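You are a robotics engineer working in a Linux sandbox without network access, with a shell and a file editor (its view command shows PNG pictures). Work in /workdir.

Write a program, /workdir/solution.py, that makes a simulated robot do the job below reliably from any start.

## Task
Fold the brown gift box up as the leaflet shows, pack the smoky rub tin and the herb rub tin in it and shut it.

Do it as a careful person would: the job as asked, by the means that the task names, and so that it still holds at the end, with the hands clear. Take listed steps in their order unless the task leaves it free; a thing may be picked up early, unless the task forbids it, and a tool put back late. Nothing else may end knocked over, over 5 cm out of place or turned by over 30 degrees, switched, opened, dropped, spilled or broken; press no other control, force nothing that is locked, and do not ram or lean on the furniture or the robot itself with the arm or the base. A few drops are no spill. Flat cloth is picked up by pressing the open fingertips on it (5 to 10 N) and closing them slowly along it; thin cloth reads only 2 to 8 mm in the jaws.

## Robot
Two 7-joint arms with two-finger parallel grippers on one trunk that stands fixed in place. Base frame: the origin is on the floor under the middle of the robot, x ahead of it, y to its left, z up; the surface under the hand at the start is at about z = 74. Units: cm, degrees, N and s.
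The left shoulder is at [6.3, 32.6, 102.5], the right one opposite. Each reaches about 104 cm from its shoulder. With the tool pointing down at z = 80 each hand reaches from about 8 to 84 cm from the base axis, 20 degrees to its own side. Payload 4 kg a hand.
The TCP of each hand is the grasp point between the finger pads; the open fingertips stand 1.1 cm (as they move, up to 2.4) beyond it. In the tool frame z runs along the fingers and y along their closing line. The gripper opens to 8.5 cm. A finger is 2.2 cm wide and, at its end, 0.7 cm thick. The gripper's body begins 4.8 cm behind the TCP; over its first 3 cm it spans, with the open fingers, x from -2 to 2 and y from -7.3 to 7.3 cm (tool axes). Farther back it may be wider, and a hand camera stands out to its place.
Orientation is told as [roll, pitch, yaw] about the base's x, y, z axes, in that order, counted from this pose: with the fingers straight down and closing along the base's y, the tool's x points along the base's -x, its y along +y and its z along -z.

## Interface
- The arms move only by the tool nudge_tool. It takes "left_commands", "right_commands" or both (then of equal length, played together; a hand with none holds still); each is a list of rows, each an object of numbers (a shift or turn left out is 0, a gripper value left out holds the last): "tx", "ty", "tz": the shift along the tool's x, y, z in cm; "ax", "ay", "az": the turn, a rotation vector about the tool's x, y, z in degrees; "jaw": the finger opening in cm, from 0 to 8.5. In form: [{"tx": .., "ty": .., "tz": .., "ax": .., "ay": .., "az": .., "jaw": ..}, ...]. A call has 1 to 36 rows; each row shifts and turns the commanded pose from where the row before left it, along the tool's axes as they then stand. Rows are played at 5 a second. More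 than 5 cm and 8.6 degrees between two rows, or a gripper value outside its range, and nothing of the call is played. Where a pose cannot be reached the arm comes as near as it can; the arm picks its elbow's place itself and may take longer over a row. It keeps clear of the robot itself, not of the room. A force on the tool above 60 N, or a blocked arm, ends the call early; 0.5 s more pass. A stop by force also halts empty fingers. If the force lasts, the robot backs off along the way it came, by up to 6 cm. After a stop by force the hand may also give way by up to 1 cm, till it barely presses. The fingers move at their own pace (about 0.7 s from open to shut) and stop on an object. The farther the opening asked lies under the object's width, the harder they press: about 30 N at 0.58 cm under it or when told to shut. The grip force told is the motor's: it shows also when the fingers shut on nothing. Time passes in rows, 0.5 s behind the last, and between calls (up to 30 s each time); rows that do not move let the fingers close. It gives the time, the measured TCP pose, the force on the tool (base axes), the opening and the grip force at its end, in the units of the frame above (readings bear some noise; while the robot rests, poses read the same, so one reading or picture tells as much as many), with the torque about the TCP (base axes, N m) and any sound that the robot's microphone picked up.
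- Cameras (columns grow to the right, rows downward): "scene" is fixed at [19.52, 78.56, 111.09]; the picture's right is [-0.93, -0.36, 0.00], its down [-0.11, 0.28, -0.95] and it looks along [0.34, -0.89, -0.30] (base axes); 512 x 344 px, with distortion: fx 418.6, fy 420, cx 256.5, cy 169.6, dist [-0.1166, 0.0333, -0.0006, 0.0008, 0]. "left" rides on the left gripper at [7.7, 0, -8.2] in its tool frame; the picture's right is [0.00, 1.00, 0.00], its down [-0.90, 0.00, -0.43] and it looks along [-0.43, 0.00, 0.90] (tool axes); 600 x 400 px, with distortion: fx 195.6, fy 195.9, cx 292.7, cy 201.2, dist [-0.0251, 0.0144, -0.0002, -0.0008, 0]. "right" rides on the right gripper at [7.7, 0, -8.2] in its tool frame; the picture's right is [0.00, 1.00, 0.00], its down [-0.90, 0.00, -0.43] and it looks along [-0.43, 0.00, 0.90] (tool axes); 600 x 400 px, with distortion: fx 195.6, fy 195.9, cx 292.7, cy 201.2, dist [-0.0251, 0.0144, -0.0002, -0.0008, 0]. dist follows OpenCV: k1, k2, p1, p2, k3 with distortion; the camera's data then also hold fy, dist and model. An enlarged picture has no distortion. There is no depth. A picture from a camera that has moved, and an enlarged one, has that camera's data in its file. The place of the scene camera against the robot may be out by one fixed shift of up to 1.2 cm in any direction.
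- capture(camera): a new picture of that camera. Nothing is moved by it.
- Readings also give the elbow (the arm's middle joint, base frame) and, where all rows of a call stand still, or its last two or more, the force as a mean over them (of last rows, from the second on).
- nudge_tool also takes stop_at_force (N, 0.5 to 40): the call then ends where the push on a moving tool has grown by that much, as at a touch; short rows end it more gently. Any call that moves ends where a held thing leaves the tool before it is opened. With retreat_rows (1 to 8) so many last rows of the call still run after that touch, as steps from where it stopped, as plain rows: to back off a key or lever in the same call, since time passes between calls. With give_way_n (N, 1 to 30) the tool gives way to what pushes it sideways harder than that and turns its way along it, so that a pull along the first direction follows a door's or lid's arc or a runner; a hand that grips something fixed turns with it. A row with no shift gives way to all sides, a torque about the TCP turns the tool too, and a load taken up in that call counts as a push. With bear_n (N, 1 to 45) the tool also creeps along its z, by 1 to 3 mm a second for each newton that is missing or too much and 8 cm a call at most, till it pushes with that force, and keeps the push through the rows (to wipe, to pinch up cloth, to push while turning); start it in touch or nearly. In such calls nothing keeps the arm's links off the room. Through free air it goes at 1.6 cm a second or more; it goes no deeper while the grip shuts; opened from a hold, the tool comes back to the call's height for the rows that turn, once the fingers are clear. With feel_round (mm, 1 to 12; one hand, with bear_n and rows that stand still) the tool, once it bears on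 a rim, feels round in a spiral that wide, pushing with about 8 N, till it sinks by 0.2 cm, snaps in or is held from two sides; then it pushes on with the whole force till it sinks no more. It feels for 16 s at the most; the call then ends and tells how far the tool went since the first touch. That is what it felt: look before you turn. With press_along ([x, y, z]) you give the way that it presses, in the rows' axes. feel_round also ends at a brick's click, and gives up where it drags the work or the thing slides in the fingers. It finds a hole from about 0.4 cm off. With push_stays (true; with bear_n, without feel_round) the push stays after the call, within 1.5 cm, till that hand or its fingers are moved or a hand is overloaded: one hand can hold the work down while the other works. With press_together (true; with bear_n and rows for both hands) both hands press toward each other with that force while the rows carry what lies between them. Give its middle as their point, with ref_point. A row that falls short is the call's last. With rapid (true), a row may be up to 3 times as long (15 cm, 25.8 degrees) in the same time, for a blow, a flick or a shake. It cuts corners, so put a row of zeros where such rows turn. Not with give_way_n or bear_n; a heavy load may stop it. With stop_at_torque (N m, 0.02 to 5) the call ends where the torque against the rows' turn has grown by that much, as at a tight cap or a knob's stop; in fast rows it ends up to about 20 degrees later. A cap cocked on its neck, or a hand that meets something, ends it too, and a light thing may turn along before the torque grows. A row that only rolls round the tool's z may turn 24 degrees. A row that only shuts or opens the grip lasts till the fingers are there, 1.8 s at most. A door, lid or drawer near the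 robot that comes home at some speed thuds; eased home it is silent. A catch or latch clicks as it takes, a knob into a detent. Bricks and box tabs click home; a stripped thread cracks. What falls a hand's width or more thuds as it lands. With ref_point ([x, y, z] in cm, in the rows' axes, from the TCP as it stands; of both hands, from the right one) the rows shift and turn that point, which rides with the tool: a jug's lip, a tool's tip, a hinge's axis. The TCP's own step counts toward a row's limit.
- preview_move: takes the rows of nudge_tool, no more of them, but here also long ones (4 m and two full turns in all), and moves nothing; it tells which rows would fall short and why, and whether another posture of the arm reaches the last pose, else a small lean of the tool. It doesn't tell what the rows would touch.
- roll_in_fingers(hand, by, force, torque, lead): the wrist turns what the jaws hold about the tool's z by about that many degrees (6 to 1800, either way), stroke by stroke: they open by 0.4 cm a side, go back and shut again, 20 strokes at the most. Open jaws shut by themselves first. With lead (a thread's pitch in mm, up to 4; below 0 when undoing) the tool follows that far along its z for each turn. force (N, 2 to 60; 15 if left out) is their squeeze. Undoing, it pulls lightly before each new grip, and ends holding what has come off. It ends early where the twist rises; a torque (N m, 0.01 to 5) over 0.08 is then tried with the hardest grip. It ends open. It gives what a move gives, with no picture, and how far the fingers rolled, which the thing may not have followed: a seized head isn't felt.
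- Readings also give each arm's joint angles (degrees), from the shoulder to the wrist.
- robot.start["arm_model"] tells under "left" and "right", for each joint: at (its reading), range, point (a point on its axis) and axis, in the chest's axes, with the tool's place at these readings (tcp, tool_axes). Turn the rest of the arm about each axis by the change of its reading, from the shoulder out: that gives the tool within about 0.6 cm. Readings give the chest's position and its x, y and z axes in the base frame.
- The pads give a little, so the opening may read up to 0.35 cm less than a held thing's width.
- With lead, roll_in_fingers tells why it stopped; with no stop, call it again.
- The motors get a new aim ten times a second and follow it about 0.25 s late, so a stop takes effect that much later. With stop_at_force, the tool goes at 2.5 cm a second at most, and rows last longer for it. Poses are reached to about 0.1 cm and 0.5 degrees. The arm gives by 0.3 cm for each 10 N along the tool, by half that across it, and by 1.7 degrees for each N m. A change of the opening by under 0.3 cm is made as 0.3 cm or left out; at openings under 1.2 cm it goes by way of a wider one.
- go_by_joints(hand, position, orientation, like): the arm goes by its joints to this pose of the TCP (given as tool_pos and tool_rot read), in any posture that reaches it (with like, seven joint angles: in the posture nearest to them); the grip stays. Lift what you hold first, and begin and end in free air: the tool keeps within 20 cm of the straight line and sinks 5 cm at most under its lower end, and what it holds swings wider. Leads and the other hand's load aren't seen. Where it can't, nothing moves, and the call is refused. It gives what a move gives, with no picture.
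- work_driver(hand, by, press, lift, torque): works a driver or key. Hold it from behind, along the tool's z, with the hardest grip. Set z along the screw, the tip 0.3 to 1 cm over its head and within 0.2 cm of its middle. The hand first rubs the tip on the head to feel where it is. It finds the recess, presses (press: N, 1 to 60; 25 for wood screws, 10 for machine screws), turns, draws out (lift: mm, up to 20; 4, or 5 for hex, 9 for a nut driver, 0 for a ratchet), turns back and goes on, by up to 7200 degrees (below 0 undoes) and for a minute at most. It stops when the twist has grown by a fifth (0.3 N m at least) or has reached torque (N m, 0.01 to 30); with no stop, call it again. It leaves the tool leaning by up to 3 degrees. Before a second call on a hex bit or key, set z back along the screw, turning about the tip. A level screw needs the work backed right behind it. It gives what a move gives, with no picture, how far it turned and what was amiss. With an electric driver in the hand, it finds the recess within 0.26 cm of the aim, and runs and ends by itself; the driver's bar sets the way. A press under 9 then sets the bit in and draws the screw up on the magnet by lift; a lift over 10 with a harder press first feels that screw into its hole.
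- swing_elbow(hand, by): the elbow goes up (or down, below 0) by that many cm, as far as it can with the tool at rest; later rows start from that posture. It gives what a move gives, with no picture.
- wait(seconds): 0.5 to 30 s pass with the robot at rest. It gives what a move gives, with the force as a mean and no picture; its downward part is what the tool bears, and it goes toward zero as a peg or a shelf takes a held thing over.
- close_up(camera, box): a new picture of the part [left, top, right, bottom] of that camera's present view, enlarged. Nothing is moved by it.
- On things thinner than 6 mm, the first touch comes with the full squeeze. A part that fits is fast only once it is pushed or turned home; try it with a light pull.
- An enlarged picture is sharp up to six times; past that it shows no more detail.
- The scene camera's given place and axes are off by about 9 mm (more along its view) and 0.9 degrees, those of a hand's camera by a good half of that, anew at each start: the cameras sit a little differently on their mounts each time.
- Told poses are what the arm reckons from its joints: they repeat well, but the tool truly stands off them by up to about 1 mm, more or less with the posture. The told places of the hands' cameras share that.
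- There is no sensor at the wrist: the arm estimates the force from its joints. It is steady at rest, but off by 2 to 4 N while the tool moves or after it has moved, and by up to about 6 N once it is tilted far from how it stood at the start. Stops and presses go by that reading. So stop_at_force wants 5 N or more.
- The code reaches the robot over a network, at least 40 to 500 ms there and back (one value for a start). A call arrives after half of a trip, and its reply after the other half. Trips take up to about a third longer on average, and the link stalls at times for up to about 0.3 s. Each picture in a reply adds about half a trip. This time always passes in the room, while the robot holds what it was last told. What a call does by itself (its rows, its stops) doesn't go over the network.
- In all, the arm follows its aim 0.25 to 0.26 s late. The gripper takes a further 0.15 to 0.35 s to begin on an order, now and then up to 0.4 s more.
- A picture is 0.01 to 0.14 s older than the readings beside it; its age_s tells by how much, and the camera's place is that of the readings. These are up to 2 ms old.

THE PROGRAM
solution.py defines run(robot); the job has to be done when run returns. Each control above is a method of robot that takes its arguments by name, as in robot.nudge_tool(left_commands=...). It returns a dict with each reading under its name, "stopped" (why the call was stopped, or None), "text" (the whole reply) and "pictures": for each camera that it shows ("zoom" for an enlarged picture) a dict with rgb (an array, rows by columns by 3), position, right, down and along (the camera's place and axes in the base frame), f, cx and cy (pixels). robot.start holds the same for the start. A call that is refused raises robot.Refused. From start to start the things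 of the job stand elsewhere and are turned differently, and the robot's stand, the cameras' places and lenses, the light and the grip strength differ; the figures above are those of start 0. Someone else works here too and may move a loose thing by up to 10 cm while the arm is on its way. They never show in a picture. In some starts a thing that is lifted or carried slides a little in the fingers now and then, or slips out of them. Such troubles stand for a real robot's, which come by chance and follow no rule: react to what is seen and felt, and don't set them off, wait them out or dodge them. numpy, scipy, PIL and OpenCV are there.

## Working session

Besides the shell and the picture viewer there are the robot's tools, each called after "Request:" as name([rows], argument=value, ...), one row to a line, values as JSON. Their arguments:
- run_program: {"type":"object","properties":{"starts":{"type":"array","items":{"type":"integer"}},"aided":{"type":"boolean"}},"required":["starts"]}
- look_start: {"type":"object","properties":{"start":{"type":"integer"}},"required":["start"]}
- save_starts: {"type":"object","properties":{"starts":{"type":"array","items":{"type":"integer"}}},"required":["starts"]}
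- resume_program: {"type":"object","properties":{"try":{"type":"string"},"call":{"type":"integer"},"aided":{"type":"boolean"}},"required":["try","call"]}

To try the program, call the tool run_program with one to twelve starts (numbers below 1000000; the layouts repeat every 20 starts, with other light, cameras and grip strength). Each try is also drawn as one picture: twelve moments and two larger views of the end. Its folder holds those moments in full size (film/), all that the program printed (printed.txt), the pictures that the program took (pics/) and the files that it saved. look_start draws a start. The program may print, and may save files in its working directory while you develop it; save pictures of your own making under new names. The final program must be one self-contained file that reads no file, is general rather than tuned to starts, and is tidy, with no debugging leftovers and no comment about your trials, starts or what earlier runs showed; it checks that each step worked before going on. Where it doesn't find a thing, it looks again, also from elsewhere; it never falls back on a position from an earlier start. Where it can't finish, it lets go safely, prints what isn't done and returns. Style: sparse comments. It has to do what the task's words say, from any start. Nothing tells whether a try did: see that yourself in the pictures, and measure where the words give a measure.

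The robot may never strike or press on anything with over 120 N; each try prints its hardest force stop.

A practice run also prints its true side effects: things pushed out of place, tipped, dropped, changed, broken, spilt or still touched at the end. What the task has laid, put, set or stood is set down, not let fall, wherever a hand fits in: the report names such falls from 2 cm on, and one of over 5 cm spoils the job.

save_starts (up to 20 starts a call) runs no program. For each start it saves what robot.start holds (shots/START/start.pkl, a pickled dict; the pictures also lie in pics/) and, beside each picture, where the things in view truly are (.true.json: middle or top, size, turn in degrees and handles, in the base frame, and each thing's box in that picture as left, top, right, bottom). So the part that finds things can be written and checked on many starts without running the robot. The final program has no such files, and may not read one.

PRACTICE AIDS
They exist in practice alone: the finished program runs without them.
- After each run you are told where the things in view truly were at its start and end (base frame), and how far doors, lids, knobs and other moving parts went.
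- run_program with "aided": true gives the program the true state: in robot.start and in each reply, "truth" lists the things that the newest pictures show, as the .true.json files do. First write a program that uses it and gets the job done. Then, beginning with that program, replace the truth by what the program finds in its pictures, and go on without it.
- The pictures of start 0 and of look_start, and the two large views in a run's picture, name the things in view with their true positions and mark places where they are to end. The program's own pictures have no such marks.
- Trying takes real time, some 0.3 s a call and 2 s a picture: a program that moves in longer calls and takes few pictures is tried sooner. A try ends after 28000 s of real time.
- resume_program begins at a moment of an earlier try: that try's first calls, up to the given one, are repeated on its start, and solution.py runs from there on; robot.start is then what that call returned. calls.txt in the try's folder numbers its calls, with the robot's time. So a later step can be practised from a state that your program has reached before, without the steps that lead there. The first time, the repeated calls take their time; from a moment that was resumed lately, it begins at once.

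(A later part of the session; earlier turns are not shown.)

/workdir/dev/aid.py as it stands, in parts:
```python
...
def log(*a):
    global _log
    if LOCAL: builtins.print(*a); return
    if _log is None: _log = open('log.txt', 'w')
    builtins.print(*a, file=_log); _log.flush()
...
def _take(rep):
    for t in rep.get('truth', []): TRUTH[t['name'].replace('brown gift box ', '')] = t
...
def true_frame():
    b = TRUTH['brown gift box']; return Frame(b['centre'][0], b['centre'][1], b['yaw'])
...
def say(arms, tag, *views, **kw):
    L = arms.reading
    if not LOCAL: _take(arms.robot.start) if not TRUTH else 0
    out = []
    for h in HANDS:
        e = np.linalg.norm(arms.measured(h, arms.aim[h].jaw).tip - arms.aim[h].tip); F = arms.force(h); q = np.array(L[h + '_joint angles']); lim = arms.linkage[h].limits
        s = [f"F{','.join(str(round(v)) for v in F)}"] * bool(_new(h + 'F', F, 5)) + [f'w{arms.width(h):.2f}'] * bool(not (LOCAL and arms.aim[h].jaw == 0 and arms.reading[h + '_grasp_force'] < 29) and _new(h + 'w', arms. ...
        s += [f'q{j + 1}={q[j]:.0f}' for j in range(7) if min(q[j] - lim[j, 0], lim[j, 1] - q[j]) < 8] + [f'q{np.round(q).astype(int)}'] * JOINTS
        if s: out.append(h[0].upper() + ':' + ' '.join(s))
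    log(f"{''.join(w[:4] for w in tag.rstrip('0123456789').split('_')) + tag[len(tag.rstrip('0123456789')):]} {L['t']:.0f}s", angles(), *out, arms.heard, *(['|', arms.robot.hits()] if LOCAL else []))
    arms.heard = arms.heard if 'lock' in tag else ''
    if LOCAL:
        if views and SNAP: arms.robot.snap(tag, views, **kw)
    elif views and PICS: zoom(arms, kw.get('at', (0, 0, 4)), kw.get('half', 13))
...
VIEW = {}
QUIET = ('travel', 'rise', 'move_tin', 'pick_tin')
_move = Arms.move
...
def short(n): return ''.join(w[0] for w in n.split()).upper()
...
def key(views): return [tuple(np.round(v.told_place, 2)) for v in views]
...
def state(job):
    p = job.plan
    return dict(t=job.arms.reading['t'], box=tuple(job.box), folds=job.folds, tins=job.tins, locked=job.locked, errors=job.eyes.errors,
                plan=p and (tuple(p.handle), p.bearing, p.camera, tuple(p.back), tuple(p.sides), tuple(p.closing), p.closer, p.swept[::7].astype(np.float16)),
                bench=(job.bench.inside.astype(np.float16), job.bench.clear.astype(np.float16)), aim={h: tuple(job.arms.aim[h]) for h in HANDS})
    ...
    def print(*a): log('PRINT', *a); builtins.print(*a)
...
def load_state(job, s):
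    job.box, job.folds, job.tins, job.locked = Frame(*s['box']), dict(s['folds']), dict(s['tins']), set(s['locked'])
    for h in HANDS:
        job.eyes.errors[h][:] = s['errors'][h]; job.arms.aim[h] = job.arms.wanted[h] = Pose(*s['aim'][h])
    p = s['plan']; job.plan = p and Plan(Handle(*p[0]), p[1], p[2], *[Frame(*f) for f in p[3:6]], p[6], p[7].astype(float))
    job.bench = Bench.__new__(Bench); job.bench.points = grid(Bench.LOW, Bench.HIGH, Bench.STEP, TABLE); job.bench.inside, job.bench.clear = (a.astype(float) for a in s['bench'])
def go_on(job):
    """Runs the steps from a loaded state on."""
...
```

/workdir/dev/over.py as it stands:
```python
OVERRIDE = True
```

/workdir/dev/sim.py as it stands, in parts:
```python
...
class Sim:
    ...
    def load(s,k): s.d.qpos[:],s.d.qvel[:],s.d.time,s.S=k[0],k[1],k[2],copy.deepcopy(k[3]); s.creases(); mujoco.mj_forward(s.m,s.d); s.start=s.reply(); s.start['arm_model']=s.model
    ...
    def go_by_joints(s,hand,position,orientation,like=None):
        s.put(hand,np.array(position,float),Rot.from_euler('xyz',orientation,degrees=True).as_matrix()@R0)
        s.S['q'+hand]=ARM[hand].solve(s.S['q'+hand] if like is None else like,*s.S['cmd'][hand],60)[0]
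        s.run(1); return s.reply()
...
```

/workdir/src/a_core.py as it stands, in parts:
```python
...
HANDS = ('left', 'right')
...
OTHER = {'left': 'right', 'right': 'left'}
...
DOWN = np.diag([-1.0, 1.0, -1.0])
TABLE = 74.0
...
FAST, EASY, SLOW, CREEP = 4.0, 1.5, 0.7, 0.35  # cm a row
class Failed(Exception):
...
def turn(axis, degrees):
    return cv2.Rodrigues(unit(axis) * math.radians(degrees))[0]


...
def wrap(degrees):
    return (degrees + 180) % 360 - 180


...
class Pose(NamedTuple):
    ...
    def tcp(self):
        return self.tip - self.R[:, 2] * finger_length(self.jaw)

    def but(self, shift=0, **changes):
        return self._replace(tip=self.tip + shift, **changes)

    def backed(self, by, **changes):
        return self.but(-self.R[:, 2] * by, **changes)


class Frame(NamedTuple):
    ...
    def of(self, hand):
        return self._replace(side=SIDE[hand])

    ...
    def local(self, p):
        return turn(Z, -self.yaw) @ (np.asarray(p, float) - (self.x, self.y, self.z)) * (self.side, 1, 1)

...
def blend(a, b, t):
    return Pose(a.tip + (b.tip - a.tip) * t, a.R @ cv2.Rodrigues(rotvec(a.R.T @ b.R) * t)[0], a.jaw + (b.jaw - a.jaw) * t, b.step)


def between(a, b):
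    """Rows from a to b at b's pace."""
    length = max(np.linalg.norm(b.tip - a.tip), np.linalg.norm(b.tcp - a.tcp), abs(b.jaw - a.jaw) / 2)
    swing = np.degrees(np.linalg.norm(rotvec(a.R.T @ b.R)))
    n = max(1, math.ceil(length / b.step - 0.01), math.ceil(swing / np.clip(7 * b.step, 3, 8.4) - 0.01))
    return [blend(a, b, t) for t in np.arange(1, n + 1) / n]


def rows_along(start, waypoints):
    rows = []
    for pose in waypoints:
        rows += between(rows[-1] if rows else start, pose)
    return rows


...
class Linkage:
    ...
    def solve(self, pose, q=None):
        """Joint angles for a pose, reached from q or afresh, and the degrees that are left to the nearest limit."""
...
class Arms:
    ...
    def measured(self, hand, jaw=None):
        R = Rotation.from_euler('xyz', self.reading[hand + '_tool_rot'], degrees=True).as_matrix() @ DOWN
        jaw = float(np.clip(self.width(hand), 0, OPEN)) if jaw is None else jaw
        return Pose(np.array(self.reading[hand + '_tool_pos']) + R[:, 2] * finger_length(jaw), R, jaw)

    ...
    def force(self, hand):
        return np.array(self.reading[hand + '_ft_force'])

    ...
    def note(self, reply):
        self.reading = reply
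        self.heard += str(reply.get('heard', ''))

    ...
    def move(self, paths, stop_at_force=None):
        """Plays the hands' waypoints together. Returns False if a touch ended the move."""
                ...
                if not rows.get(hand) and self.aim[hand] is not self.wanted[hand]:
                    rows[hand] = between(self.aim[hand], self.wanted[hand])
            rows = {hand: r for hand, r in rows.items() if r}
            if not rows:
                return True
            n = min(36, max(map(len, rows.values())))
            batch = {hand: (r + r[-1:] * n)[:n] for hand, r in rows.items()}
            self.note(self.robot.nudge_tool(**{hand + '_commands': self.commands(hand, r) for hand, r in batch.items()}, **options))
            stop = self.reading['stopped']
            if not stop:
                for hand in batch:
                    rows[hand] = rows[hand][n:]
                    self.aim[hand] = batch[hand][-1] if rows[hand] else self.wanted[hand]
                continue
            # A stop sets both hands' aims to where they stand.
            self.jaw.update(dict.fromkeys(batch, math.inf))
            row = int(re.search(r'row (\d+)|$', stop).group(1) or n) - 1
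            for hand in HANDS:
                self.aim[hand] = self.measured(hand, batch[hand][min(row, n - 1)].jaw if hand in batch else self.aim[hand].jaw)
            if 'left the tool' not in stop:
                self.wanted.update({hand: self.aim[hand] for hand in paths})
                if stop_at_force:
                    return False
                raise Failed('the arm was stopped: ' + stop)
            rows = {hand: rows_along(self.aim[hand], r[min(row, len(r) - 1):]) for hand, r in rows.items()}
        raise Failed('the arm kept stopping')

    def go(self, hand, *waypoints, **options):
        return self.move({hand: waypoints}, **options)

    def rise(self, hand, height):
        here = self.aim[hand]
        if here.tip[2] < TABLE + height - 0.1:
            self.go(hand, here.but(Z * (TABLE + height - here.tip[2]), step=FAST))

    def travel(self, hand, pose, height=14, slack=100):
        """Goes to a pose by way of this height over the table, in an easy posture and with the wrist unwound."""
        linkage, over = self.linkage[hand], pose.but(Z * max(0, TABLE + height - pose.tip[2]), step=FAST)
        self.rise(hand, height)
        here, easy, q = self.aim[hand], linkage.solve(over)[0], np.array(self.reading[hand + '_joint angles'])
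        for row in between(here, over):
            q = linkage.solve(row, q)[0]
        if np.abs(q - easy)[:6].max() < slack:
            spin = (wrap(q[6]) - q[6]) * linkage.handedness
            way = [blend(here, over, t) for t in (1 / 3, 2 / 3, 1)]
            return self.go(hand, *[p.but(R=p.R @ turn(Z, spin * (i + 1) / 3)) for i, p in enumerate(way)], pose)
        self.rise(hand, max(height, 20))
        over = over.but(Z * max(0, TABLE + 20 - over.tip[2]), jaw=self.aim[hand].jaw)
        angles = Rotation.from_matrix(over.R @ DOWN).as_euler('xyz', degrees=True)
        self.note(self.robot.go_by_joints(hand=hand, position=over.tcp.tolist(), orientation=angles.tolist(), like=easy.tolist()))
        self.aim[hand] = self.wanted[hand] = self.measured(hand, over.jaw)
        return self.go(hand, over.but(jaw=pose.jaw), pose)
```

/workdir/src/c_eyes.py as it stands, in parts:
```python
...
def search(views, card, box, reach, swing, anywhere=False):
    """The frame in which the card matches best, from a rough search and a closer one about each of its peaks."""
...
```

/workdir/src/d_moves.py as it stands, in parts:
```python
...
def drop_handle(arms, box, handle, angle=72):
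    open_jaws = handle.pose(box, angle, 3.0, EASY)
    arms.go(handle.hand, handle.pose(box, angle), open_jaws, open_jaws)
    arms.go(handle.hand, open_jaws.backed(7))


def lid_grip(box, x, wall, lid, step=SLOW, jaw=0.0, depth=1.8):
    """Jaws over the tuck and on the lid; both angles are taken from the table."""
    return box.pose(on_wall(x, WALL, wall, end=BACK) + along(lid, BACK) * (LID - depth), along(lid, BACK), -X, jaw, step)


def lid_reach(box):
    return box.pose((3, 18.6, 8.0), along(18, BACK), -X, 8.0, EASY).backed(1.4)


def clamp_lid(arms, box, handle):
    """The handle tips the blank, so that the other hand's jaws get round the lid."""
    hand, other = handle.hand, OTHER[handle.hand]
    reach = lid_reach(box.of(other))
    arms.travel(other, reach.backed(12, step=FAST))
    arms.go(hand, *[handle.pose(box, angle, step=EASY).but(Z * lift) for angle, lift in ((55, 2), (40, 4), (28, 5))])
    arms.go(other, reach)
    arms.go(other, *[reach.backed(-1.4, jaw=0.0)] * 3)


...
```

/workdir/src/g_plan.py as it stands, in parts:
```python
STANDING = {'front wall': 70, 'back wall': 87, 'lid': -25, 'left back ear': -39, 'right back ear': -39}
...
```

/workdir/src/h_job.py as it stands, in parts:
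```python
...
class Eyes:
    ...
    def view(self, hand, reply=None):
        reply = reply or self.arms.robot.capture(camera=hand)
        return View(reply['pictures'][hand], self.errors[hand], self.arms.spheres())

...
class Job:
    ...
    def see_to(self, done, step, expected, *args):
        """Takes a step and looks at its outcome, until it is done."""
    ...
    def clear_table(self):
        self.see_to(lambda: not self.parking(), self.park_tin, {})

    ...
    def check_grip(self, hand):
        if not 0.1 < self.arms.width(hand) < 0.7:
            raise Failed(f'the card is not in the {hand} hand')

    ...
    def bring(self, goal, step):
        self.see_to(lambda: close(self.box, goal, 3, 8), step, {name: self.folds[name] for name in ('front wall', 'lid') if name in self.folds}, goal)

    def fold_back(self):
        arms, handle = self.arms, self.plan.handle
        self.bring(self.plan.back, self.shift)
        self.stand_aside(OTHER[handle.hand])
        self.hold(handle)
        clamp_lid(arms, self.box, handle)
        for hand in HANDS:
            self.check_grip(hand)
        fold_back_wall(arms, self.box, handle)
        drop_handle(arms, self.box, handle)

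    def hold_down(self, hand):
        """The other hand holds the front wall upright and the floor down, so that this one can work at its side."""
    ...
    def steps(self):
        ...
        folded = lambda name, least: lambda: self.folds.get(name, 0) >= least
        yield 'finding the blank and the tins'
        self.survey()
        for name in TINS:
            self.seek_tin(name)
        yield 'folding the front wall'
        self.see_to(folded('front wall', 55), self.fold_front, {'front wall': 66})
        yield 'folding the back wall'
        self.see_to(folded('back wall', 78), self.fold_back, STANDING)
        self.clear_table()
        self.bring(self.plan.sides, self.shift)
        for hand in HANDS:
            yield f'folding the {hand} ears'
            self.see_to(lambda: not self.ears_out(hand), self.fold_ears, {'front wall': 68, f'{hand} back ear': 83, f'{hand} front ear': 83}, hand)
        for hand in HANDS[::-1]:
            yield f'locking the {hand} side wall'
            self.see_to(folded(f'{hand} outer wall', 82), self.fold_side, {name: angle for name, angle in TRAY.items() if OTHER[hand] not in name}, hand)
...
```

```bash
cd /workdir; cat runs/036_start129/log.txt | cut -c1-220 | head -30;  cat runs/036_start114/log.txt | cut -c1-220 | head -60
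```

```text
== survey 6 32s err 0.13 0.01 0.3 
   errors [ 0.06  0.24 -0.48  0.15  0.51  0.72] [-0.09  0.03  0.73 -0.07 -0.41  0.5 ]
   tin smoky 6 [-0.3  0.1] [55.9 13.4 75.2]
   tin herb 6 [0.3 0. ] [ 40.1 -45.   75.2]
   plan left 1 0 1 [ 44   4 192] [ 48  -2 270] [ 46 -21 315] right
   tin smoky 6 [-0.3  0.1] [55.9 13.4 75.2]
   tin herb 6 [0.3 0. ] [ 40.1 -45.   75.2]
   tin smoky 6 [-0.3  0.1] [55.9 13.4 75.2]
   tin herb 6 [0.3 0. ] [ 40.1 -45.   75.2]
taketin1 49s box(43.1,-1.9,-0.1) 179 t0 L:F2,0,0 w8.04 R:F0,-2,0 w8.52 
taketin2 50s  L:w5.08 
settin1 55s  
settin2 57s  L:w8.04 
settin3 58s  
== look q0.67 0cpu 64s err 0.09 0.05 0.3 
   tin smoky 2 None [65.1 21.  75.2]
   tin smoky 2 None [65.1 21.  75.2]
PRINT Trying again: it found no way there; nothing moved
== look q0.67 0cpu 68s err 0.09 0.05 0.3 
   plan left 1 0 1 [ 44   4 192] [ 48  -2 270] [ 46 -21 315] right
   tin smoky 2 None [65.1 21.  75.2]
   tin smoky 2 None [65.1 21.  75.2]
PRINT Trying again: it found no way there; nothing moved
== look q0.67 0cpu 73s err 0.08 0.05 0.3 
   plan left 1 0 1 [ 44   4 192] [ 48  -2 270] [ 46 -21 315] right
   tin smoky 2 None [65.1 21.  75.2]
   tin smoky 2 None [65.1 21.  75.2]
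PRINT Trying again: it found no way there; nothing moved
== look q0.67 0cpu 79s err 0.09 0.05 0.3 
   plan left 1 0 1 [ 44   4 192] [ 48  -2 270] [ 46 -21 315] right
== survey 6 33s err 0.09 0.03 0.2 
   errors [-0.05 -0.04 -0.52 -0.11 -0.34 -0.2 ] [ 0.3   0.59 -0.04 -0.09  0.13  0.59]
   tin herb 6 [ 0.  -0.3] [ 38.5 -12.1  75.2]
   plan left 1 45 1 [ 44   4 192] [ 48  -2 270] [ 46 -21 315] right
   tin herb 6 [ 0.  -0.3] [ 38.5 -12.1  75.2]
   tin herb 6 [ 0.  -0.3] [ 38.5 -12.1  75.2]
taketin1 49s box(34.9,15.3,-0.1) -124 t0 L:F0,1,2 w8.04 R:F0,-2,0 w8.52 
taketin2 50s  L:w5.09 
settin1 56s  
settin2 57s  L:w8.04 
settin3 59s  
== look q0.70 0cpu 64s err 0.09 0.05 0.2 
taketin1 73s  R:w8.04 
taketin2 75s  R:w5.09 
settin1 81s  
settin2 82s  R:w8.04 
settin3 84s  
== look q0.70 0cpu 90s err 0.10 0.03 0.2 
   tin herb 2 None [ 37.1 -42.9  75.2]
  KEY left hand out of reach, approached as far as the arm can row 12 (row 12: joint 4 at its end (1 is at the shoulder); short by 3.5 cm and 0.0 degrees)
  KEY left hand out of reach, approached as far as the arm can row 1 (row 1: joint 4 at its end (1 is at the shoulder); short by 0.9 cm and 0.0 degrees)
liftfronwall1 104s  L:w4.03 e6.2 q4=145 R:w0.00 e3.7 
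liftfronwall2 106s  L:e6.2 q4=140 R:e3.7 
liftfronwall3 110s  L:e6.2 q4=144 R:e3.7 
liftfronwall4 114s  L:e6.2 R:e3.7 
liftfronwall5 116s  L:e6.2 R:e3.7 
liftfronwall6 118s  L:w0.00 e6.2 R:e3.7 
liftfronwall7 120s  L:e6.2 R:e3.7 
PRINT Trying again: the card is not in the left hand
== look q0.69 0cpu 132s err 0.10 0.01 0.2 
   plan left 1 45 1 [ 44   4 192] [ 48  -2 270] [ 46 -21 315] right
   tin smoky 2 None [36.  41.  75.2]
   tin smoky 2 None [36.  41.  75.2]
   tin herb 2 None [ 37.1 -42.9  75.2]
  KEY left hand out of reach, approached as far as the arm can row 12 (row 12: joint 4 at its end (1 is at the shoulder); short by 3.5 cm and 0.0 degrees)
  KEY left hand out of reach, approached as far as the arm can row 1 (row 1: joint 4 at its end (1 is at the shoulder); short by 0.9 cm and 0.0 degrees)
liftfronwall8 186s  L:w3.96 e6.4 q4=145 R:e3.6 
liftfronwall9 188s  L:e6.3 q4=140 R:e3.6 
liftfronwall10 192s  L:e6.3 q4=144 R:e3.6 
liftfronwall11 195s  L:e6.3 R:e3.6 
liftfronwall12 197s  L:e6.3 R:e3.6 
liftfronwall13 200s  L:w0.00 e6.4 R:e3.6 
liftfronwall14 201s  L:e6.4 R:e3.7 
PRINT Trying again: the card is not in the left hand
== look q0.70 0cpu 213s err 0.10 0.04 0.2 
   plan left 1 45 1 [ 44   4 192] [ 48  -2 270] [ 46 -21 315] right
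   tin smoky 2 None [36.  41.  75.2]
   tin smoky 2 None [36.  41.  75.2]
   tin herb 2 None [ 37.1 -42.9  75.2]
  KEY left hand out of reach, approached as far as the arm can row 12 (row 12: joint 4 at its end (1 is at the shoulder); short by 3.5 cm and 0.0 degrees)
  KEY left hand out of reach, approached as far as the arm can row 1 (row 1: joint 4 at its end (1 is at the shoulder); short by 0.9 cm and 0.0 degrees)
liftfronwall15 267s  L:w4.03 e6.2 q4=145 R:e3.6 
liftfronwall16 269s  L:e6.2 q4=140 R:e3.5 
liftfronwall17 273s  L:e6.2 q4=144 R:e3.5 
liftfronwall18 276s  L:e6.2 R:e3.5 
liftfronwall19 278s  L:e6.2 R:e3.5 
liftfronwall20 281s  L:w0.00 e6.2 R:e3.5 
liftfronwall21 283s  L:e6.2 R:e3.5 
PRINT Trying again: the card is not in the left hand
== look q0.70 0cpu 294s err 0.08 0.04 0.1 
```

```bash
cd /workdir; cat dev/fake.py dev/smoke.py dev/mk.sh dev/at.sh dev/vis.py dev/loc.py dev/sheet.py; cat tmp/t9.py; ls tmp | head -80; ls shots
```

```text
"""Runs the whole job in the local model, with the truth for eyes."""
exec(open('/workdir/dev/vis.py').read())
def setup(n, **kw):
    global BENCH
    st=pickle.load(open(f'/workdir/shots/{n}/start.pkl','rb')); a=Arms(Fake(st)); T=truth(n); b=T['brown gift box']; b=Frame(*b['centre'][:2],b['yaw'])
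    BENCH=Bench([View(st['pictures'][h],np.zeros(6),a.spheres()) for h in HANDS],b)
    TRUTH.clear(); r=Sim(box=b[:3],tins=[T[k+' rub tin']['centre'][:2] for k in TINS],**kw); _take(r.start); return r
class Blind:
    def sees(s,p): return [False]
Eyes.view=lambda s,h,r=None:Blind()
def _sv(s):
    s.box=true_frame(); s.bench=BENCH; t=s.box.point((0,5,0)); s.eyes.look_again(t,1); s.eyes.look(t)
Job.survey=_sv
locate=lambda v,b,be,ex:(true_frame(),true_folds(),1)
find_tin=lambda v,name,*a:tin_at(name)+(0,0,1.2)
best_frame=lambda v,c,b,*a:true_frame()
match=lambda *a:1
def _lk(s,ex):
    _look(s,ex); log('== look',s.arms.reading['t'],s.arms.robot.hits()); STATES.append((state(s),s.arms.robot.save(),s.arms.robot.o))
STATES=[]; Job.look=_lk
if __name__=='__main__' and len(sys.argv)>1:
    n=int(sys.argv[1]); r=setup(n); run(r); pickle.dump(STATES,open(f'/workdir/tmp/full{n}.pk','wb'))
def job_at(n, t):
    st, save, o = min(pickle.load(open(f'/workdir/tmp/full{n}.pk','rb')), key=lambda s: abs(s[0]['t']-t))
    r=Sim(**o); r.load(save); TRUTH.clear(); _take(r.start); job=Job(r); load_state(job, st); return r, job
"""solution.py against the local model, with one start's pictures: only to catch errors in the code."""
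import sys,os,pickle,runpy,numpy as np; sys.path.insert(0,'/workdir/dev'); os.makedirs('/workdir/tmp/smoke',exist_ok=True); os.chdir('/workdir/tmp/smoke')
for f in os.listdir('.'): os.remove(f)
from sim import Sim
st=pickle.load(open('/workdir/shots/17/start.pkl','rb'))
class R(Sim):
    def capture(s,camera): return {'pictures':st['pictures'],'text':'','truth':s.reply()['truth']}
r=R(box=(43.9,5,272),tins=((46.6,32),(39.4,-22.8))); r.start['pictures']=st['pictures']
G={}; exec(compile(open('/workdir/solution.py').read(),'solution.py','exec'),G)
G['View'].sees=lambda s,p:np.ones(len(p),bool) if len(p)>1 else [False]
if 'tin_at' in G:
    f=G['_find']; G['_find']=lambda v,n,*a:(f(v,n,*a),G['tin_at'](n)+(0,0,1.2))[1]
    l=G['_locate']; G['_locate']=lambda v,b,be,ex:(G['true_frame'](),G['true_folds'](),1) if not np.allclose(b[:2],(44,5),atol=1) else l(v,b,be,ex)
G['run'](r)
#!/bin/bash
cd /workdir; cat src/*.py dev/aid.py "$@" > solution.py; python3 -m py_compile solution.py && rm -rf __pycache__
#!/bin/bash
# at.sh RUN SECONDS: prints the call to resume from and stores the aims
cd /workdir; python3 - "$@" <<'E'
import sys
A=[eval(l) for l in open(f'runs/{sys.argv[1]}/aims.txt')]; a=min(A,key=lambda a:abs(a[0]-float(sys.argv[2])))
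open('tmp/aims.py','w').write('AIMS = '+repr(a)+'\n'); print([l for l in open(f'runs/{sys.argv[1]}/calls.txt') if f' {a[0]:.1f} s' in l])
E
exec(open('/workdir/dev/loc.py').read())
import json
from PIL import Image
class Fake:
    def __init__(s,st): s.start=st
def truth(n):
    seen={}
    for f in glob.glob(f'/workdir/shots/{n}/pics/*.true.json'):
        T=json.load(open(f)); T=T['things'] if isinstance(T,dict) and 'things' in T else T
        for t in T: seen[t['name']]=t
    return seen
def draw(view,card,box,k=1):
    im=cv2.resize(view.rgb,None,fx=k,fy=k,interpolation=cv2.INTER_CUBIC); p,d,s=in_sight(view,card,box)
    for u in view.project(placed(np.array([box[:3]]),p)[0])[s]: cv2.circle(im,tuple(np.round(((u+.5)*k-.5)*8).astype(int)),6,(0,255,255),-1,cv2.LINE_AA,3)
    return im
def sheet(ims,cols,W=None):
    if W: ims=[cv2.resize(i,(W,W*ims[0].shape[0]//ims[0].shape[1]),interpolation=cv2.INTER_AREA) for i in ims]
    ims=list(ims)
    while len(ims)%cols: ims.append(ims[0]*0)
    Image.fromarray(np.vstack([np.hstack(ims[i:i+cols]) for i in range(0,len(ims),cols)])).save('/workdir/tmp/a.png')
SHOTS=list(range(20))+[29,49,69,89,109]
import sys,time,os,glob,pickle; sys.path.insert(0,'/workdir/dev'); os.chdir('/workdir/tmp')
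from sim import Sim
LOCAL=True
for _f in sorted(glob.glob('/workdir/src/*.py'))+['/workdir/dev/aid.py']: exec(compile(open(_f).read(),_f,'exec'))
def fresh(**k):
    r=Sim(**k); TRUTH.clear(); _take(r.start); return r,Arms(r)
def keep(r,a,name): pickle.dump((r.save(),{h:tuple(a.aim[h]) for h in HANDS},r.o),open(f'/workdir/tmp/{name}.pk','wb'))
def again(name,**k):
    s,aim,o=pickle.load(open(f'/workdir/tmp/{name}.pk','rb')); o.update(k); r=Sim(**o); r.load(s); _take(r.start); a=Arms(r)
    a.aim={h:Pose(*aim[h]) for h in HANDS}; a.wanted=dict(a.aim); return r,a
import sys,glob,numpy as np,cv2
from PIL import Image
d=sys.argv[1] if len(sys.argv)>1 and sys.argv[1]!='-' else sorted(glob.glob('/workdir/runs/*'))[-1]
cols=int(sys.argv[2]) if len(sys.argv)>2 else 3
sel=sys.argv[3] if len(sys.argv)>3 else ':'
fs=[f for f in sorted(glob.glob(d+'/pics/*.png')) if '000_' not in f]
fs=eval('fs['+sel+']') if ':' in sel else [fs[int(i)] for i in sel.split(',')]
W=int(sys.argv[4]) if len(sys.argv)>4 else 510
H=W*2//3
ims=[]
for f in fs:
    im=cv2.resize(np.array(Image.open(f).convert('RGB')),(W,H),interpolation=cv2.INTER_AREA)
    cv2.putText(im,f.split('/')[-1][:-4],(4,16),0,0.55,(255,255,0),1); ims.append(im)
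while len(ims)%cols: ims.append(ims[0]*0)
Image.fromarray(np.vstack([np.hstack(ims[i:i+cols]) for i in range(0,len(ims),cols)])).save('/workdir/tmp/a.png'); print(d,len(fs))
import sys; A=sys.argv[1:]; sys.argv=sys.argv[:1]
exec(open('/workdir/dev/fake.py').read())
r,job=job_at(int(A[0]),float(A[1])); go_on(job)
F.pk
a.png
all_left.png
all_right.png
all_scene.png
back.pk
c1.py
ears.pk
f14.txt
f15.txt
f17.txt
f19.txt
f4.txt
f6.txt
f9.txt
f_lid_alt.py
front.pk
full14.pk
full15.pk
full17.pk
full19.pk
full4.pk
full6.pk
full9.pk
g.py
geo.py
ims.pk
k1.py
log.txt
p1.py
p2.pk
rect.py
s1.pk
s2.pk
s3.pk
s4.pk
s5.pk
side.pk
smoke
t1.py
t2.py
t3.py
t4.py
t5.py
t6.py
t7.py
t8.py
t9.py
top.py
v1.py
v2.py
v3.py
v4.py
0
1
10
109
11
12
13
14
15
16
17
18
19
2
29
3
4
49
5
6
69
7
8
89
9
```

```bash
cd /workdir; head -30 dev/st4.py; grep -n "arm_model" dev/*.py | head; python3 - <<'E'
import pickle,zlib
def recs(p):
    f=open(p,'rb')
    while True:
        try: yield pickle.load(f)
        except EOFError: return
S=[d for k,d in recs('runs/036_start115/rec.pk') if k=='state']
print([s['t'] for s in S]); print(len(zlib.compress(pickle.dumps(S[1]))))
E
ls runs/036_start115/pics | head -8; sed -n 1,60p runs/036_start115/calls.txt | tr '\n' ';'
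```

```text
GRIP_X, GRIP_HEIGHT = -2.5, 1.8

def wall_grip(F, angle, jaw=0, step=SLOW, x=GRIP_X, height=GRIP_HEIGHT, camera=X, cant=0.0):
    return F.pose(on_wall(x, height, angle), along(angle) * cos(cant) + X * sin(cant), camera, jaw, step)

def tilted(F, angle, lift=0.0):
    """Turns poses about the front crease so that the lid's end rises."""
    M, pivot = turn(F.vector(X) * F.side, angle), F.point((0, -HALF_DEPTH, 0))
    return lambda p: p._replace(tip=pivot + M @ (p.tip - pivot) + Z * lift, R=M @ p.R)

def front_wall(a, h, F, cam=X, views=(), heel=1.5, top=45, x=GRIP_X, top2=33, sq=(1.3, 1.5), sq2=(0.7, 1.0), p2=0.7):
    K = dict(half=9, at=(x, -6, 4))

    def rolled(heel, roll, jaw, height, step=SLOW):
        return F.pose(np.array([x, heel - HALF_DEPTH, CARD + height]) + along(roll) * (PAD + jaw / 2), inward(roll), cam, jaw, step)

    def span(heel, rise, roll):
        return heel * cos(roll) + math.sqrt(WALL ** 2 - (rise + heel * sin(roll)) ** 2) - PAD

    press = lambda t: -np.interp(t, (-3, 5, 21, 48), (1.1, 1.3, 1.45, 1.55))
    wide = span(heel, 0, 0) + 0.9
    jaw = lambda t: span(heel, 0, t) - np.interp(t, (0, top), sq)
    a.go(h, rolled(heel, -3, wide, 8, FAST), rolled(heel, -3, wide, 4, EASY))
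    a.go(h, rolled(heel, -3, wide, 0.5, EASY), rolled(heel, -3, wide, press(-3), CREEP))
    a.go(h, *[rolled(heel, -3, jaw(0), press(-3), CREEP)] * 3); say(a, 'sq')
    for part in np.split(np.linspace(-3, top, 13)[1:], 3):
        a.go(h, *[rolled(heel, t, jaw(min(top, t + 6)), press(t)) for t in part]); say(a, f'roll{part[-1]:.0f}', *views, **K)
    a.go(h, *[rolled(heel, t, np.interp(t, (10, top), (wide, jaw(top) + 0.7)), -0.7) for t in np.linspace(top, 10, 8)], rolled(heel, 10, wide, -0.7)); say(a, 'down')
    a.go(h, rolled(heel, 10, wide, 0.8, EASY), rolled(3.0, 0, OPEN, 0.8, EASY), rolled(3.0, 0, OPEN, 0.4, EASY)); say(a, 'off')
    heel = 6.0
dev/ik.py:24:MODEL=pickle.load(open('/workdir/shots/17/start.pkl','rb'))['arm_model']
dev/sim.py:82:        st=pickle.load(open('/workdir/shots/17/start.pkl','rb')); s.model=st['arm_model']
dev/sim.py:84:        mujoco.mj_forward(m,d); s.start=s.reply(); s.start['arm_model']=s.model
dev/sim.py:90:    def load(s,k): s.d.qpos[:],s.d.qvel[:],s.d.time,s.S=k[0],k[1],k[2],copy.deepcopy(k[3]); s.creases(); mujoco.mj_forward(s.m,s.d); s.start=s.reply(); s.start['arm_model']=s.model
dev/sim_old.py:81:        st=pickle.load(open('/workdir/shots/17/start.pkl','rb')); s.model=st['arm_model']
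dev/sim_old.py:83:        mujoco.mj_forward(m,d); s.start=s.reply(); s.start['arm_model']=s.model
dev/sim_old.py:85:    def load(s,k): s.d.qpos[:],s.d.qvel[:],s.d.time,s.S=k[0],k[1],k[2],copy.deepcopy(k[3]); s.creases(); mujoco.mj_forward(s.m,s.d); s.start=s.reply(); s.start['arm_model']=s.model
[85.7, 141.9, 177.8, 213.5, 239.7, 275.2]
32946
000_left.json
000_left.png
000_right.json
000_right.png
000_scene.json
000_scene.png
005_left.json
005_left.png
1 9.3 s nudge_tool;2 14.9 s nudge_tool;3 14.9 s capture;4 15.1 s capture;5 18.9 s nudge_tool;6 22.6 s nudge_tool;7 22.7 s capture;8 22.8 s capture;9 33.8 s nudge_tool;10 35.8 s nudge_tool;11 40.0 s nudge_tool;12 43.1 s nudge_tool;13 43.1 s capture;14 43.2 s capture;15 45.7 s nudge_tool;16 48.0 s nudge_tool;17 51.8 s nudge_tool;18 55.5 s nudge_tool;19 57.5 s nudge_tool;20 59.8 s nudge_tool;21 61.5 s nudge_tool;22 62.3 s nudge_tool;23 66.0 s nudge_tool;24 70.2 s nudge_tool;25 76.0 s nudge_tool;26 77.7 s nudge_tool;27 79.3 s nudge_tool;28 81.2 s nudge_tool;29 82.6 s nudge_tool;30 85.7 s nudge_tool;31 85.8 s capture;32 85.9 s capture;33 88.2 s nudge_tool;34 88.9 s nudge_tool;35 96.7 s nudge_tool;36 98.0 s nudge_tool;37 99.8 s nudge_tool;38 103.6 s nudge_tool;39 105.5 s nudge_tool;40 107.7 s nudge_tool;41 109.2 s nudge_tool;42 111.4 s nudge_tool;43 115.5 s nudge_tool;44 118.5 s nudge_tool;45 121.8 s nudge_tool;46 126.8 s nudge_tool;47 128.3 s nudge_tool;48 130.1 s nudge_tool;49 131.8 s nudge_tool;50 133.4 s nudge_tool;51 134.9 s nudge_tool;52 138.0 s nudge_tool;53 138.8 s nudge_tool;54 141.9 s nudge_tool;55 142.0 s capture;56 142.1 s capture;57 144.9 s nudge_tool;58 145.6 s nudge_tool;59 153.4 s nudge_tool;60 154.8 s nudge_tool;
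```

```bash
cd /workdir; cat > dev/resume.py <<'E'
"""resume.py RUN T: writes tmp/state.py, which makes run() go on from the look nearest to T; prints the call."""
import sys,pickle,zlib,base64
def recs(p):
    f=open(p,'rb')
    while True:
        try: yield pickle.load(f)
        except EOFError: return
if __name__=='__main__':
    run,T=sys.argv[1],float(sys.argv[2]); R=list(recs(f'/workdir/runs/{run}/rec.pk'))
    s=min((d for k,d in R if k=='state'),key=lambda d:abs(d['t']-T))
    model=pickle.load(open('/workdir/shots/17/start.pkl','rb'))['arm_model']
    open('/workdir/tmp/state.py','w').write(f'''
import zlib, base64
STATE, MODEL = _pickle.loads(zlib.decompress(base64.b64decode({base64.b64encode(zlib.compress(pickle.dumps((s,model))))!r})))
def resumed(robot):
    robot.start.setdefault('arm_model', MODEL); robot.start.setdefault('chest position', [0, 0, 102.47]); _take(robot.start)
    job = Job(robot); load_state(job, STATE); job.views = [job.eyes.view(h) for h in HANDS]; return job
def main(job): go_on(job)
def run(robot):
    try: main(resumed(robot))
    except Exception:
        import traceback; log(traceback.format_exc())
''')
    print([l for l in open(f'/workdir/runs/{run}/calls.txt') if f" {s['t']:.1f} s" in l], {k:round(v) for k,v in s['folds'].items()})
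E
python3 - <<'E'
import re
p='/workdir/src/a_core.py'; s=open(p).read()
old=s[s.index("            stop = self.reading['stopped']\n"):s.index("        raise Failed('the arm kept stopping')")]
new='''            short = {key.split()[0]: text for key, text in self.reading.items() if 'out of reach' in key}
            stop = self.reading['stopped'] or ' '.join(short.values())
            if not stop:
                for hand in batch:
                    rows[hand] = rows[hand][n:]
                    self.aim[hand] = batch[hand][-1] if rows[hand] else self.wanted[hand]
                continue
            # A stop sets both hands' aims to where they stand.
            self.jaw.update(dict.fromkeys(batch, math.inf))
            row = min(int(re.search(r'row (\\d+)|$', stop).group(1) or n), n) - 1
            for hand in HANDS:
                self.aim[hand] = self.measured(hand, batch[hand][row].jaw if hand in batch else self.aim[hand].jaw)
            near = short and all(math.dist(self.aim[hand].tip, batch[hand][row].tip) < 4 for hand in short if hand in batch)
            if not near and 'left the tool' not in stop:
                self.wanted.update({hand: self.aim[hand] for hand in paths})
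                if stop_at_force and not short:
                    return False
                raise Failed('the arm was stopped: ' + stop)
            rows = {hand: rows_along(self.aim[hand], r[row + 1:] if near else r[min(row, len(r) - 1):]) for hand, r in rows.items()}
            self.wanted.update({hand: self.aim[hand] for hand in short if not rows.get(hand)})
'''
s=s.replace(old,new)
old=s[s.index("    def travel(self"):]
new='''    def travel(self, hand, pose, height=14, slack=100):
        """Goes through free air to a pose by way of this height over the table, in an easy posture and with the wrist unwound."""
        if math.dist(self.measured(hand).tcp, self.aim[hand].tcp) > 1:
            self.aim[hand] = self.wanted[hand] = self.measured(hand, self.aim[hand].jaw)
        linkage, over = self.linkage[hand], pose.but(Z * max(0, TABLE + height - pose.tip[2]), step=FAST)
        self.rise(hand, height)
        easy, q = linkage.solve(over)[0], np.array(self.reading[hand + '_joint angles'])
        for row in between(self.aim[hand], over):
            q = linkage.solve(row, q)[0]
        if np.abs(q - easy)[:6].max() > slack and self.swing(hand, over, easy):
            return self.go(hand, self.aim[hand].but(jaw=pose.jaw), pose)
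        spin = (wrap(q[6]) - q[6]) * linkage.handedness
        way = [blend(self.aim[hand], over, t) for t in (1 / 3, 2 / 3, 1)]
        return self.go(hand, *[p.but(R=p.R @ turn(Z, spin * (i + 1) / 3)) for i, p in enumerate(way)], pose)

    def swing(self, hand, pose, posture):
        """Goes by the joints to this posture, over the pose. Returns False if the arm finds no way."""
        self.rise(hand, max(pose.tip[2] - TABLE, 20))
        pose = pose.but(Z * max(0, TABLE + 20 - pose.tip[2]), jaw=self.aim[hand].jaw)
        angles = Rotation.from_matrix(pose.R @ DOWN).as_euler('xyz', degrees=True)
        try:
            self.note(self.robot.go_by_joints(hand=hand, position=pose.tcp.tolist(), orientation=angles.tolist(), like=posture.tolist()))
        except self.robot.Refused:
            return False
        self.aim[hand] = self.wanted[hand] = self.measured(hand, pose.jaw)
        return True
'''
s=s.replace(old,new); open(p,'w').write(s)

p='/workdir/src/d_moves.py'; s=open(p).read()
old=s[s.index("def clamp_lid("):]
new='''def clamp_flat_lid(arms, box, handle, height):
    """The handle tips the blank, so that the other hand's jaws get round the lid, which stands this far off the table."""
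    hand, other = handle.hand, OTHER[handle.hand]
    reach = lid_reach(box.of(other)).but(Z * height)
    offer = lambda angle, lift: handle.pose(box, angle, step=EASY).but(Z * lift)
    arms.travel(other, reach.backed(12, step=FAST))
    arms.go(hand, offer(55, 2), offer(40, 4), offer(28, 5))
    arms.go(other, reach)
    arms.go(other, *[reach.backed(-1.4, jaw=0.0)] * 3)
    arms.move({hand: [offer(45, 3), offer(65, 1), offer(80, 0)], other: [lid_grip(box.of(other), 3, 38, 45)]})


def clamp_raised_lid(arms, box, handle, wall, lid):
    hand, reach = OTHER[handle.hand], lid_grip(box.of(OTHER[handle.hand]), 3, wall, lid, EASY, 7.0)
    arms.travel(hand, reach.backed(11, step=FAST), 22)
    arms.go(hand, reach.backed(0.7))
    arms.go(hand, *[reach.but(jaw=0.0)] * 3)


def bear_down(arms, hand, pose, depth):
    """Bears down until the hand has sunk by this much."""
    goal, press = arms.measured(hand).tip[2] - depth, 0
    for _ in range(20):
        press += np.clip((38 - arms.force(hand)[2]) / 16, -0.4, 0.5)
        arms.go(hand, *[pose.but(-Z * press)] * 2)
        if arms.measured(hand).tip[2] < goal:
            break


def fold_back_wall(arms, box, handle, start):
    """The lid serves as the crank that folds the back wall far over. Its ears meet the side flaps and give way only slowly."""
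    hand, other = handle.hand, OTHER[handle.hand]
    crank = lambda *args: lid_grip(box.of(other), 3, *args)
    arms.go(other, *[crank(wall, lid) for wall, lid in ((50, 60), (65, 75)) if wall > start], crank(80, 88))
    arms.move({other: [crank(95, 92), crank(110, 92), crank(125, 94), crank(135, 95)], hand: [handle.pose(box, 60)]})
    arms.go(other, crank(150, 95), crank(162, 95, CREEP))
    bear_down(arms, other, crank(162, 95, CREEP), 1.5)
    arms.move({other: [crank(140, 98), crank(120, 95), crank(100, 85), crank(90, 70)], hand: [handle.pose(box, 60)] * 8 + [handle.pose(box, 75)]})
    free = crank(90, 70, EASY, 3.0)
    arms.go(other, free, free)
    arms.go(other, free.backed(9))
'''
s=s.replace(old,new); open(p,'w').write(s)

p='/workdir/src/h_job.py'; s=open(p).read()
old=s[s.index("        clamp_lid(arms, self.box, handle)\n"):s.index("        drop_handle(arms, self.box, handle)\n\n    def hold_down")]
new='''        wall = self.folds.get('back wall', 0)
        lid = wall + self.folds.get('lid', 0)
        height = lid_grip(self.box, 0, wall, lid).tip[2] - TABLE
        if height < 5:
            clamp_flat_lid(arms, self.box, handle, height)
        else:
            clamp_raised_lid(arms, self.box, handle, wall, lid)
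        for hand in HANDS:
            self.check_grip(hand)
        fold_back_wall(arms, self.box, handle, wall)
'''
s=s.replace(old,new).replace("folded('back wall', 78)","folded('back wall', 83)"); open(p,'w').write(s)

p='/workdir/dev/aid.py'; s=open(p).read()
s=s.replace("""    log(f"{''.join(w[:4]""","""    if 'bear' in tag or 'fold_back' in tag: out.append(str([np.round(true_frame().local(arms.measured(h).tip), 2).tolist() + [round(arms.force(h)[2])] for h in HANDS if arms.aim[h].tip[2] > TABLE + 6]))
    log(f"{''.join(w[:4]""")
s+='''_swing = Arms.swing
def _swing2(self, hand, pose, posture):
    q = np.round(self.reading[hand + '_joint angles']).astype(int); ok = _swing(self, hand, pose, posture)
    log('   swing', hand, ok, q, np.round(posture).astype(int), _sys._getframe(2).f_code.co_name); return ok
Arms.swing = _swing2
'''
s=s.replace("QUIET = ('travel', 'rise',","QUIET = ('travel', 'rise', 'swing',")
open(p,'w').write(s)
E
python3 dev/resume.py 036_start115 142
cat > dev/y1.py <<'E'
def main(job):
    job.see_to(lambda: job.folds['back wall'] > 83, job.fold_back, STANDING)
    job.clear_table(); job.bring(job.plan.sides, job.shift)
E
dev/mk.sh dev/over.py tmp/state.py dev/y1.py; timeout 500 python3 dev/fake.py 17 2>&1 | grep -i -A14 "clam" | head -40 | cut -c1-170
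```

```text
['54 141.9 s nudge_tool\n'] {'front wall': 67, 'back wall': 78, 'lid': -19, 'left back ear': -13, 'right back ear': -13}
clamflatlid1 134s FW=36 BW=-2 box(44.1,-4.0,5.6) -12 t8 L:w7.94  | 
clamflatlid2 136s   | 
clamflatlid3 137s FW=30 BW=4 L=11 box(44.1,-3.9,5.0) -12 t1 L:w0.26  | Lpad:lid=7 Lspring:TF=1 Lpad2:TF=11 Lpad:TF=4
clamflatlid4 139s FW=83 BW=29 L=15 box(44.0,-4.1,0.2) -12 t2  | Lpad:lid=8 Lpad:TF=4 Lpad2:TF=9
foldbackwall1 143s FW=80 BW=77 L=12 box(44.0,-4.0,0.0) -12 t0 [[-2.97, 6.53, 13.73, 0]]  | Lpad:lid=8 Lpad:TF=4 Lpad2:TF=9
foldbackwall2 146s FW=60 BW=130 L=-33 L:F0,0,7 [[-2.96, 0.64, 12.45, 7]]  | Lpad:lid=14 Lpad:TF=4 Lpad2:TF=10 Lpad2:lid=6
foldbackwall3 148s BW=158 L=-62 RBE=-77 LBE=-77 [[-2.96, -0.76, 10.31, 8]]  | Lpad:lid=8 Lpad2:lid=8 Lpad2:TF=9
beardown1 149s BW=163 L=-68 RBE=-89 LBE=-89 [[-2.98, -0.8, 9.79, 7]]  | Lpad:lid=6 Lpad2:lid=6 Lpad2:TF=8
beardown2 150s BW=166 L=-72 [[-2.97, -0.82, 9.45, 11]]  | Lpad:lid=6 Lpad2:lid=6 Lpad2:TF=7
beardown3 151s BW=169 L=-74 L:F0,-2,15 e0.7 [[-2.97, -0.83, 9.14, 15]]  | Lpad:lid=6 Lpad2:lid=8 Lpad2:TF=7
beardown4 152s BW=172 L=-78 L:e0.8 [[-2.97, -0.86, 8.73, 17]]  | Lpad:lid=6 Lpad2:lid=8 Lpad2:TF=7
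foldbackwall1 157s FW=76 BW=89 L=-22 RBE=-43 LBE=-43 box(44.1,-3.9,0.2) -12 t2 L:F0,-1,0 [[-2.98, 7.87, 13.28, 0]]  | Lpad:lid=6 Lpad2:lid=8 Lpad2:TF=8
foldbackwall2 158s BW=96 L=-33 box(44.1,-4.0,0.0) -12 t0 L:w2.82 [[-2.98, 7.94, 13.3, 0]]  | Lpad:lid=5 Lpad2:lid=8 Lpad2:TF=7
foldbackwall3 160s BW=82 L=-39 [[-2.97, 10.99, 21.73, 0]]  | Lpad2:TF=0 Lpad:TF=0
drophand1 161s FW=59 R:w2.82  | 
drophand2 163s   | 
== look 170.8 
takehand1 182s  R:w3.87  | 
--
clamraislid1 189s  L:w6.92  | 
clamraislid2 191s  L:w0.25  | Lpad:lid=8 Lpad:TF=4 Lpad2:TF=10
foldbackwall1 194s BW=85 L=1 [[-3.01, 6.27, 13.74, 1]]  | Lpad:lid=15 Lpad:TF=4 Lpad2:TF=9 Lpad2:lid=2
foldbackwall2 196s FW=60 BW=134 L=-38 [[-3.01, 0.57, 12.24, 2]]  | Lpad:lid=14 Lpad2:lid=4 Lpad2:TF=10 Lpad:TF=1
foldbackwall3 198s BW=159 L=-63 RBE=-82 LBE=-82 L:F0,-1,6 [[-3.01, -0.79, 10.22, 6]]  | Lpad:lid=13 Lpad2:lid=2 Lpad2:TF=9
beardown1 199s BW=164 L=-69 RBE=-90 LBE=-90 [[-3.0, -0.82, 9.78, 7]]  | Lpad:lid=8 Lpad2:lid=2 Lpad2:TF=8
beardown2 200s BW=167 L=-72 L:F0,-2,12 [[-3.01, -0.86, 9.5, 12]]  | Lpad:lid=8 Lpad2:lid=3 Lpad2:TF=8
beardown3 202s BW=170 L=-76 L:e0.7 [[-3.0, -0.88, 9.21, 17]]  | Lpad:lid=8 Lpad2:lid=4 Lpad2:TF=8
beardown4 203s BW=174 L=-79 L:F-1,-3,21 e0.9 [[-3.0, -0.92, 8.88, 21]]  | Lpad:lid=8 Lpad2:lid=4 Lpad2:TF=8
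beardown5 204s BW=177 L=-83 L:e1.1 [[-3.01, -0.94, 8.55, 25]]  | Lpad:lid=8 Lpad2:lid=4 Lpad2:TF=8
foldbackwall1 209s FW=75 BW=92 L=-23 RBE=-43 LBE=-43 L:F0,-1,0 [[-3.01, 7.86, 13.29, 0]]  | Lpad:lid=13 Lpad2:lid=5 Lpad2:TF=10 Lpad:TF=1
foldbackwall2 210s BW=98 L=-35 L:w2.82 [[-3.0, 7.92, 13.3, 0]]  | Lpad:lid=13 Lpad:TF=1 Lpad2:TF=10 Lpad2:lid=1
foldbackwall3 212s BW=82 L=-42 [[-3.01, 10.99, 21.73, 0]]  | Lpad2:TF=0 Lpad:TF=0
drophand1 213s FW=59 box(44.1,-3.6,0.0) -12 t0 R:w2.82  | 
drophand2 214s   | 
== look 222.3 
--
clamraislid1 241s  L:w6.92  | 
clamraislid2 242s  L:w0.25  | Lpad:lid=8 Lpad:TF=4 Lpad2:TF=10
foldbackwall1 245s BW=85 L=0 [[-3.03, 6.26, 13.74, 1]]  | Lpad:lid=15 Lpad:TF=4 Lpad2:TF=9 Lpad2:lid=3
foldbackwall2 248s FW=60 BW=134 L=-38 [[-3.03, 0.57, 12.23, 2]]  | Lpad:lid=13 Lpad2:lid=4 Lpad2:TF=10 Lpad:TF=1
```

```bash
cd /workdir; python3 - <<'E'
p='/workdir/src/d_moves.py'; s=open(p).read()
s=s.replace('''def bear_down(arms, hand, pose, depth):
    """Bears down until the hand has sunk by this much."""
    goal, press = arms.measured(hand).tip[2] - depth, 0
    for _ in range(20):
        press += np.clip((38 - arms.force(hand)[2]) / 16, -0.4, 0.5)
        arms.go(hand, *[pose.but(-Z * press)] * 2)
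        if arms.measured(hand).tip[2] < goal:
            break
''','''def bear_down(arms, hand, pose):
    """Presses toward a pose with a bounded force, until the hand has sunk to it."""
    press = 0
    for _ in range(20):
        press += np.clip((38 - arms.force(hand)[2]) / 16, -0.4, 0.5)
        arms.go(hand, *[pose.but(-Z * press)] * 2)
        if arms.measured(hand).tip[2] < pose.tip[2]:
            break
''').replace("bear_down(arms, other, crank(162, 95, CREEP), 1.5)","bear_down(arms, other, crank(164, 95, CREEP))")
open(p,'w').write(s)
E
dev/mk.sh dev/over.py tmp/state.py dev/y1.py
```

```text
(no output)
```

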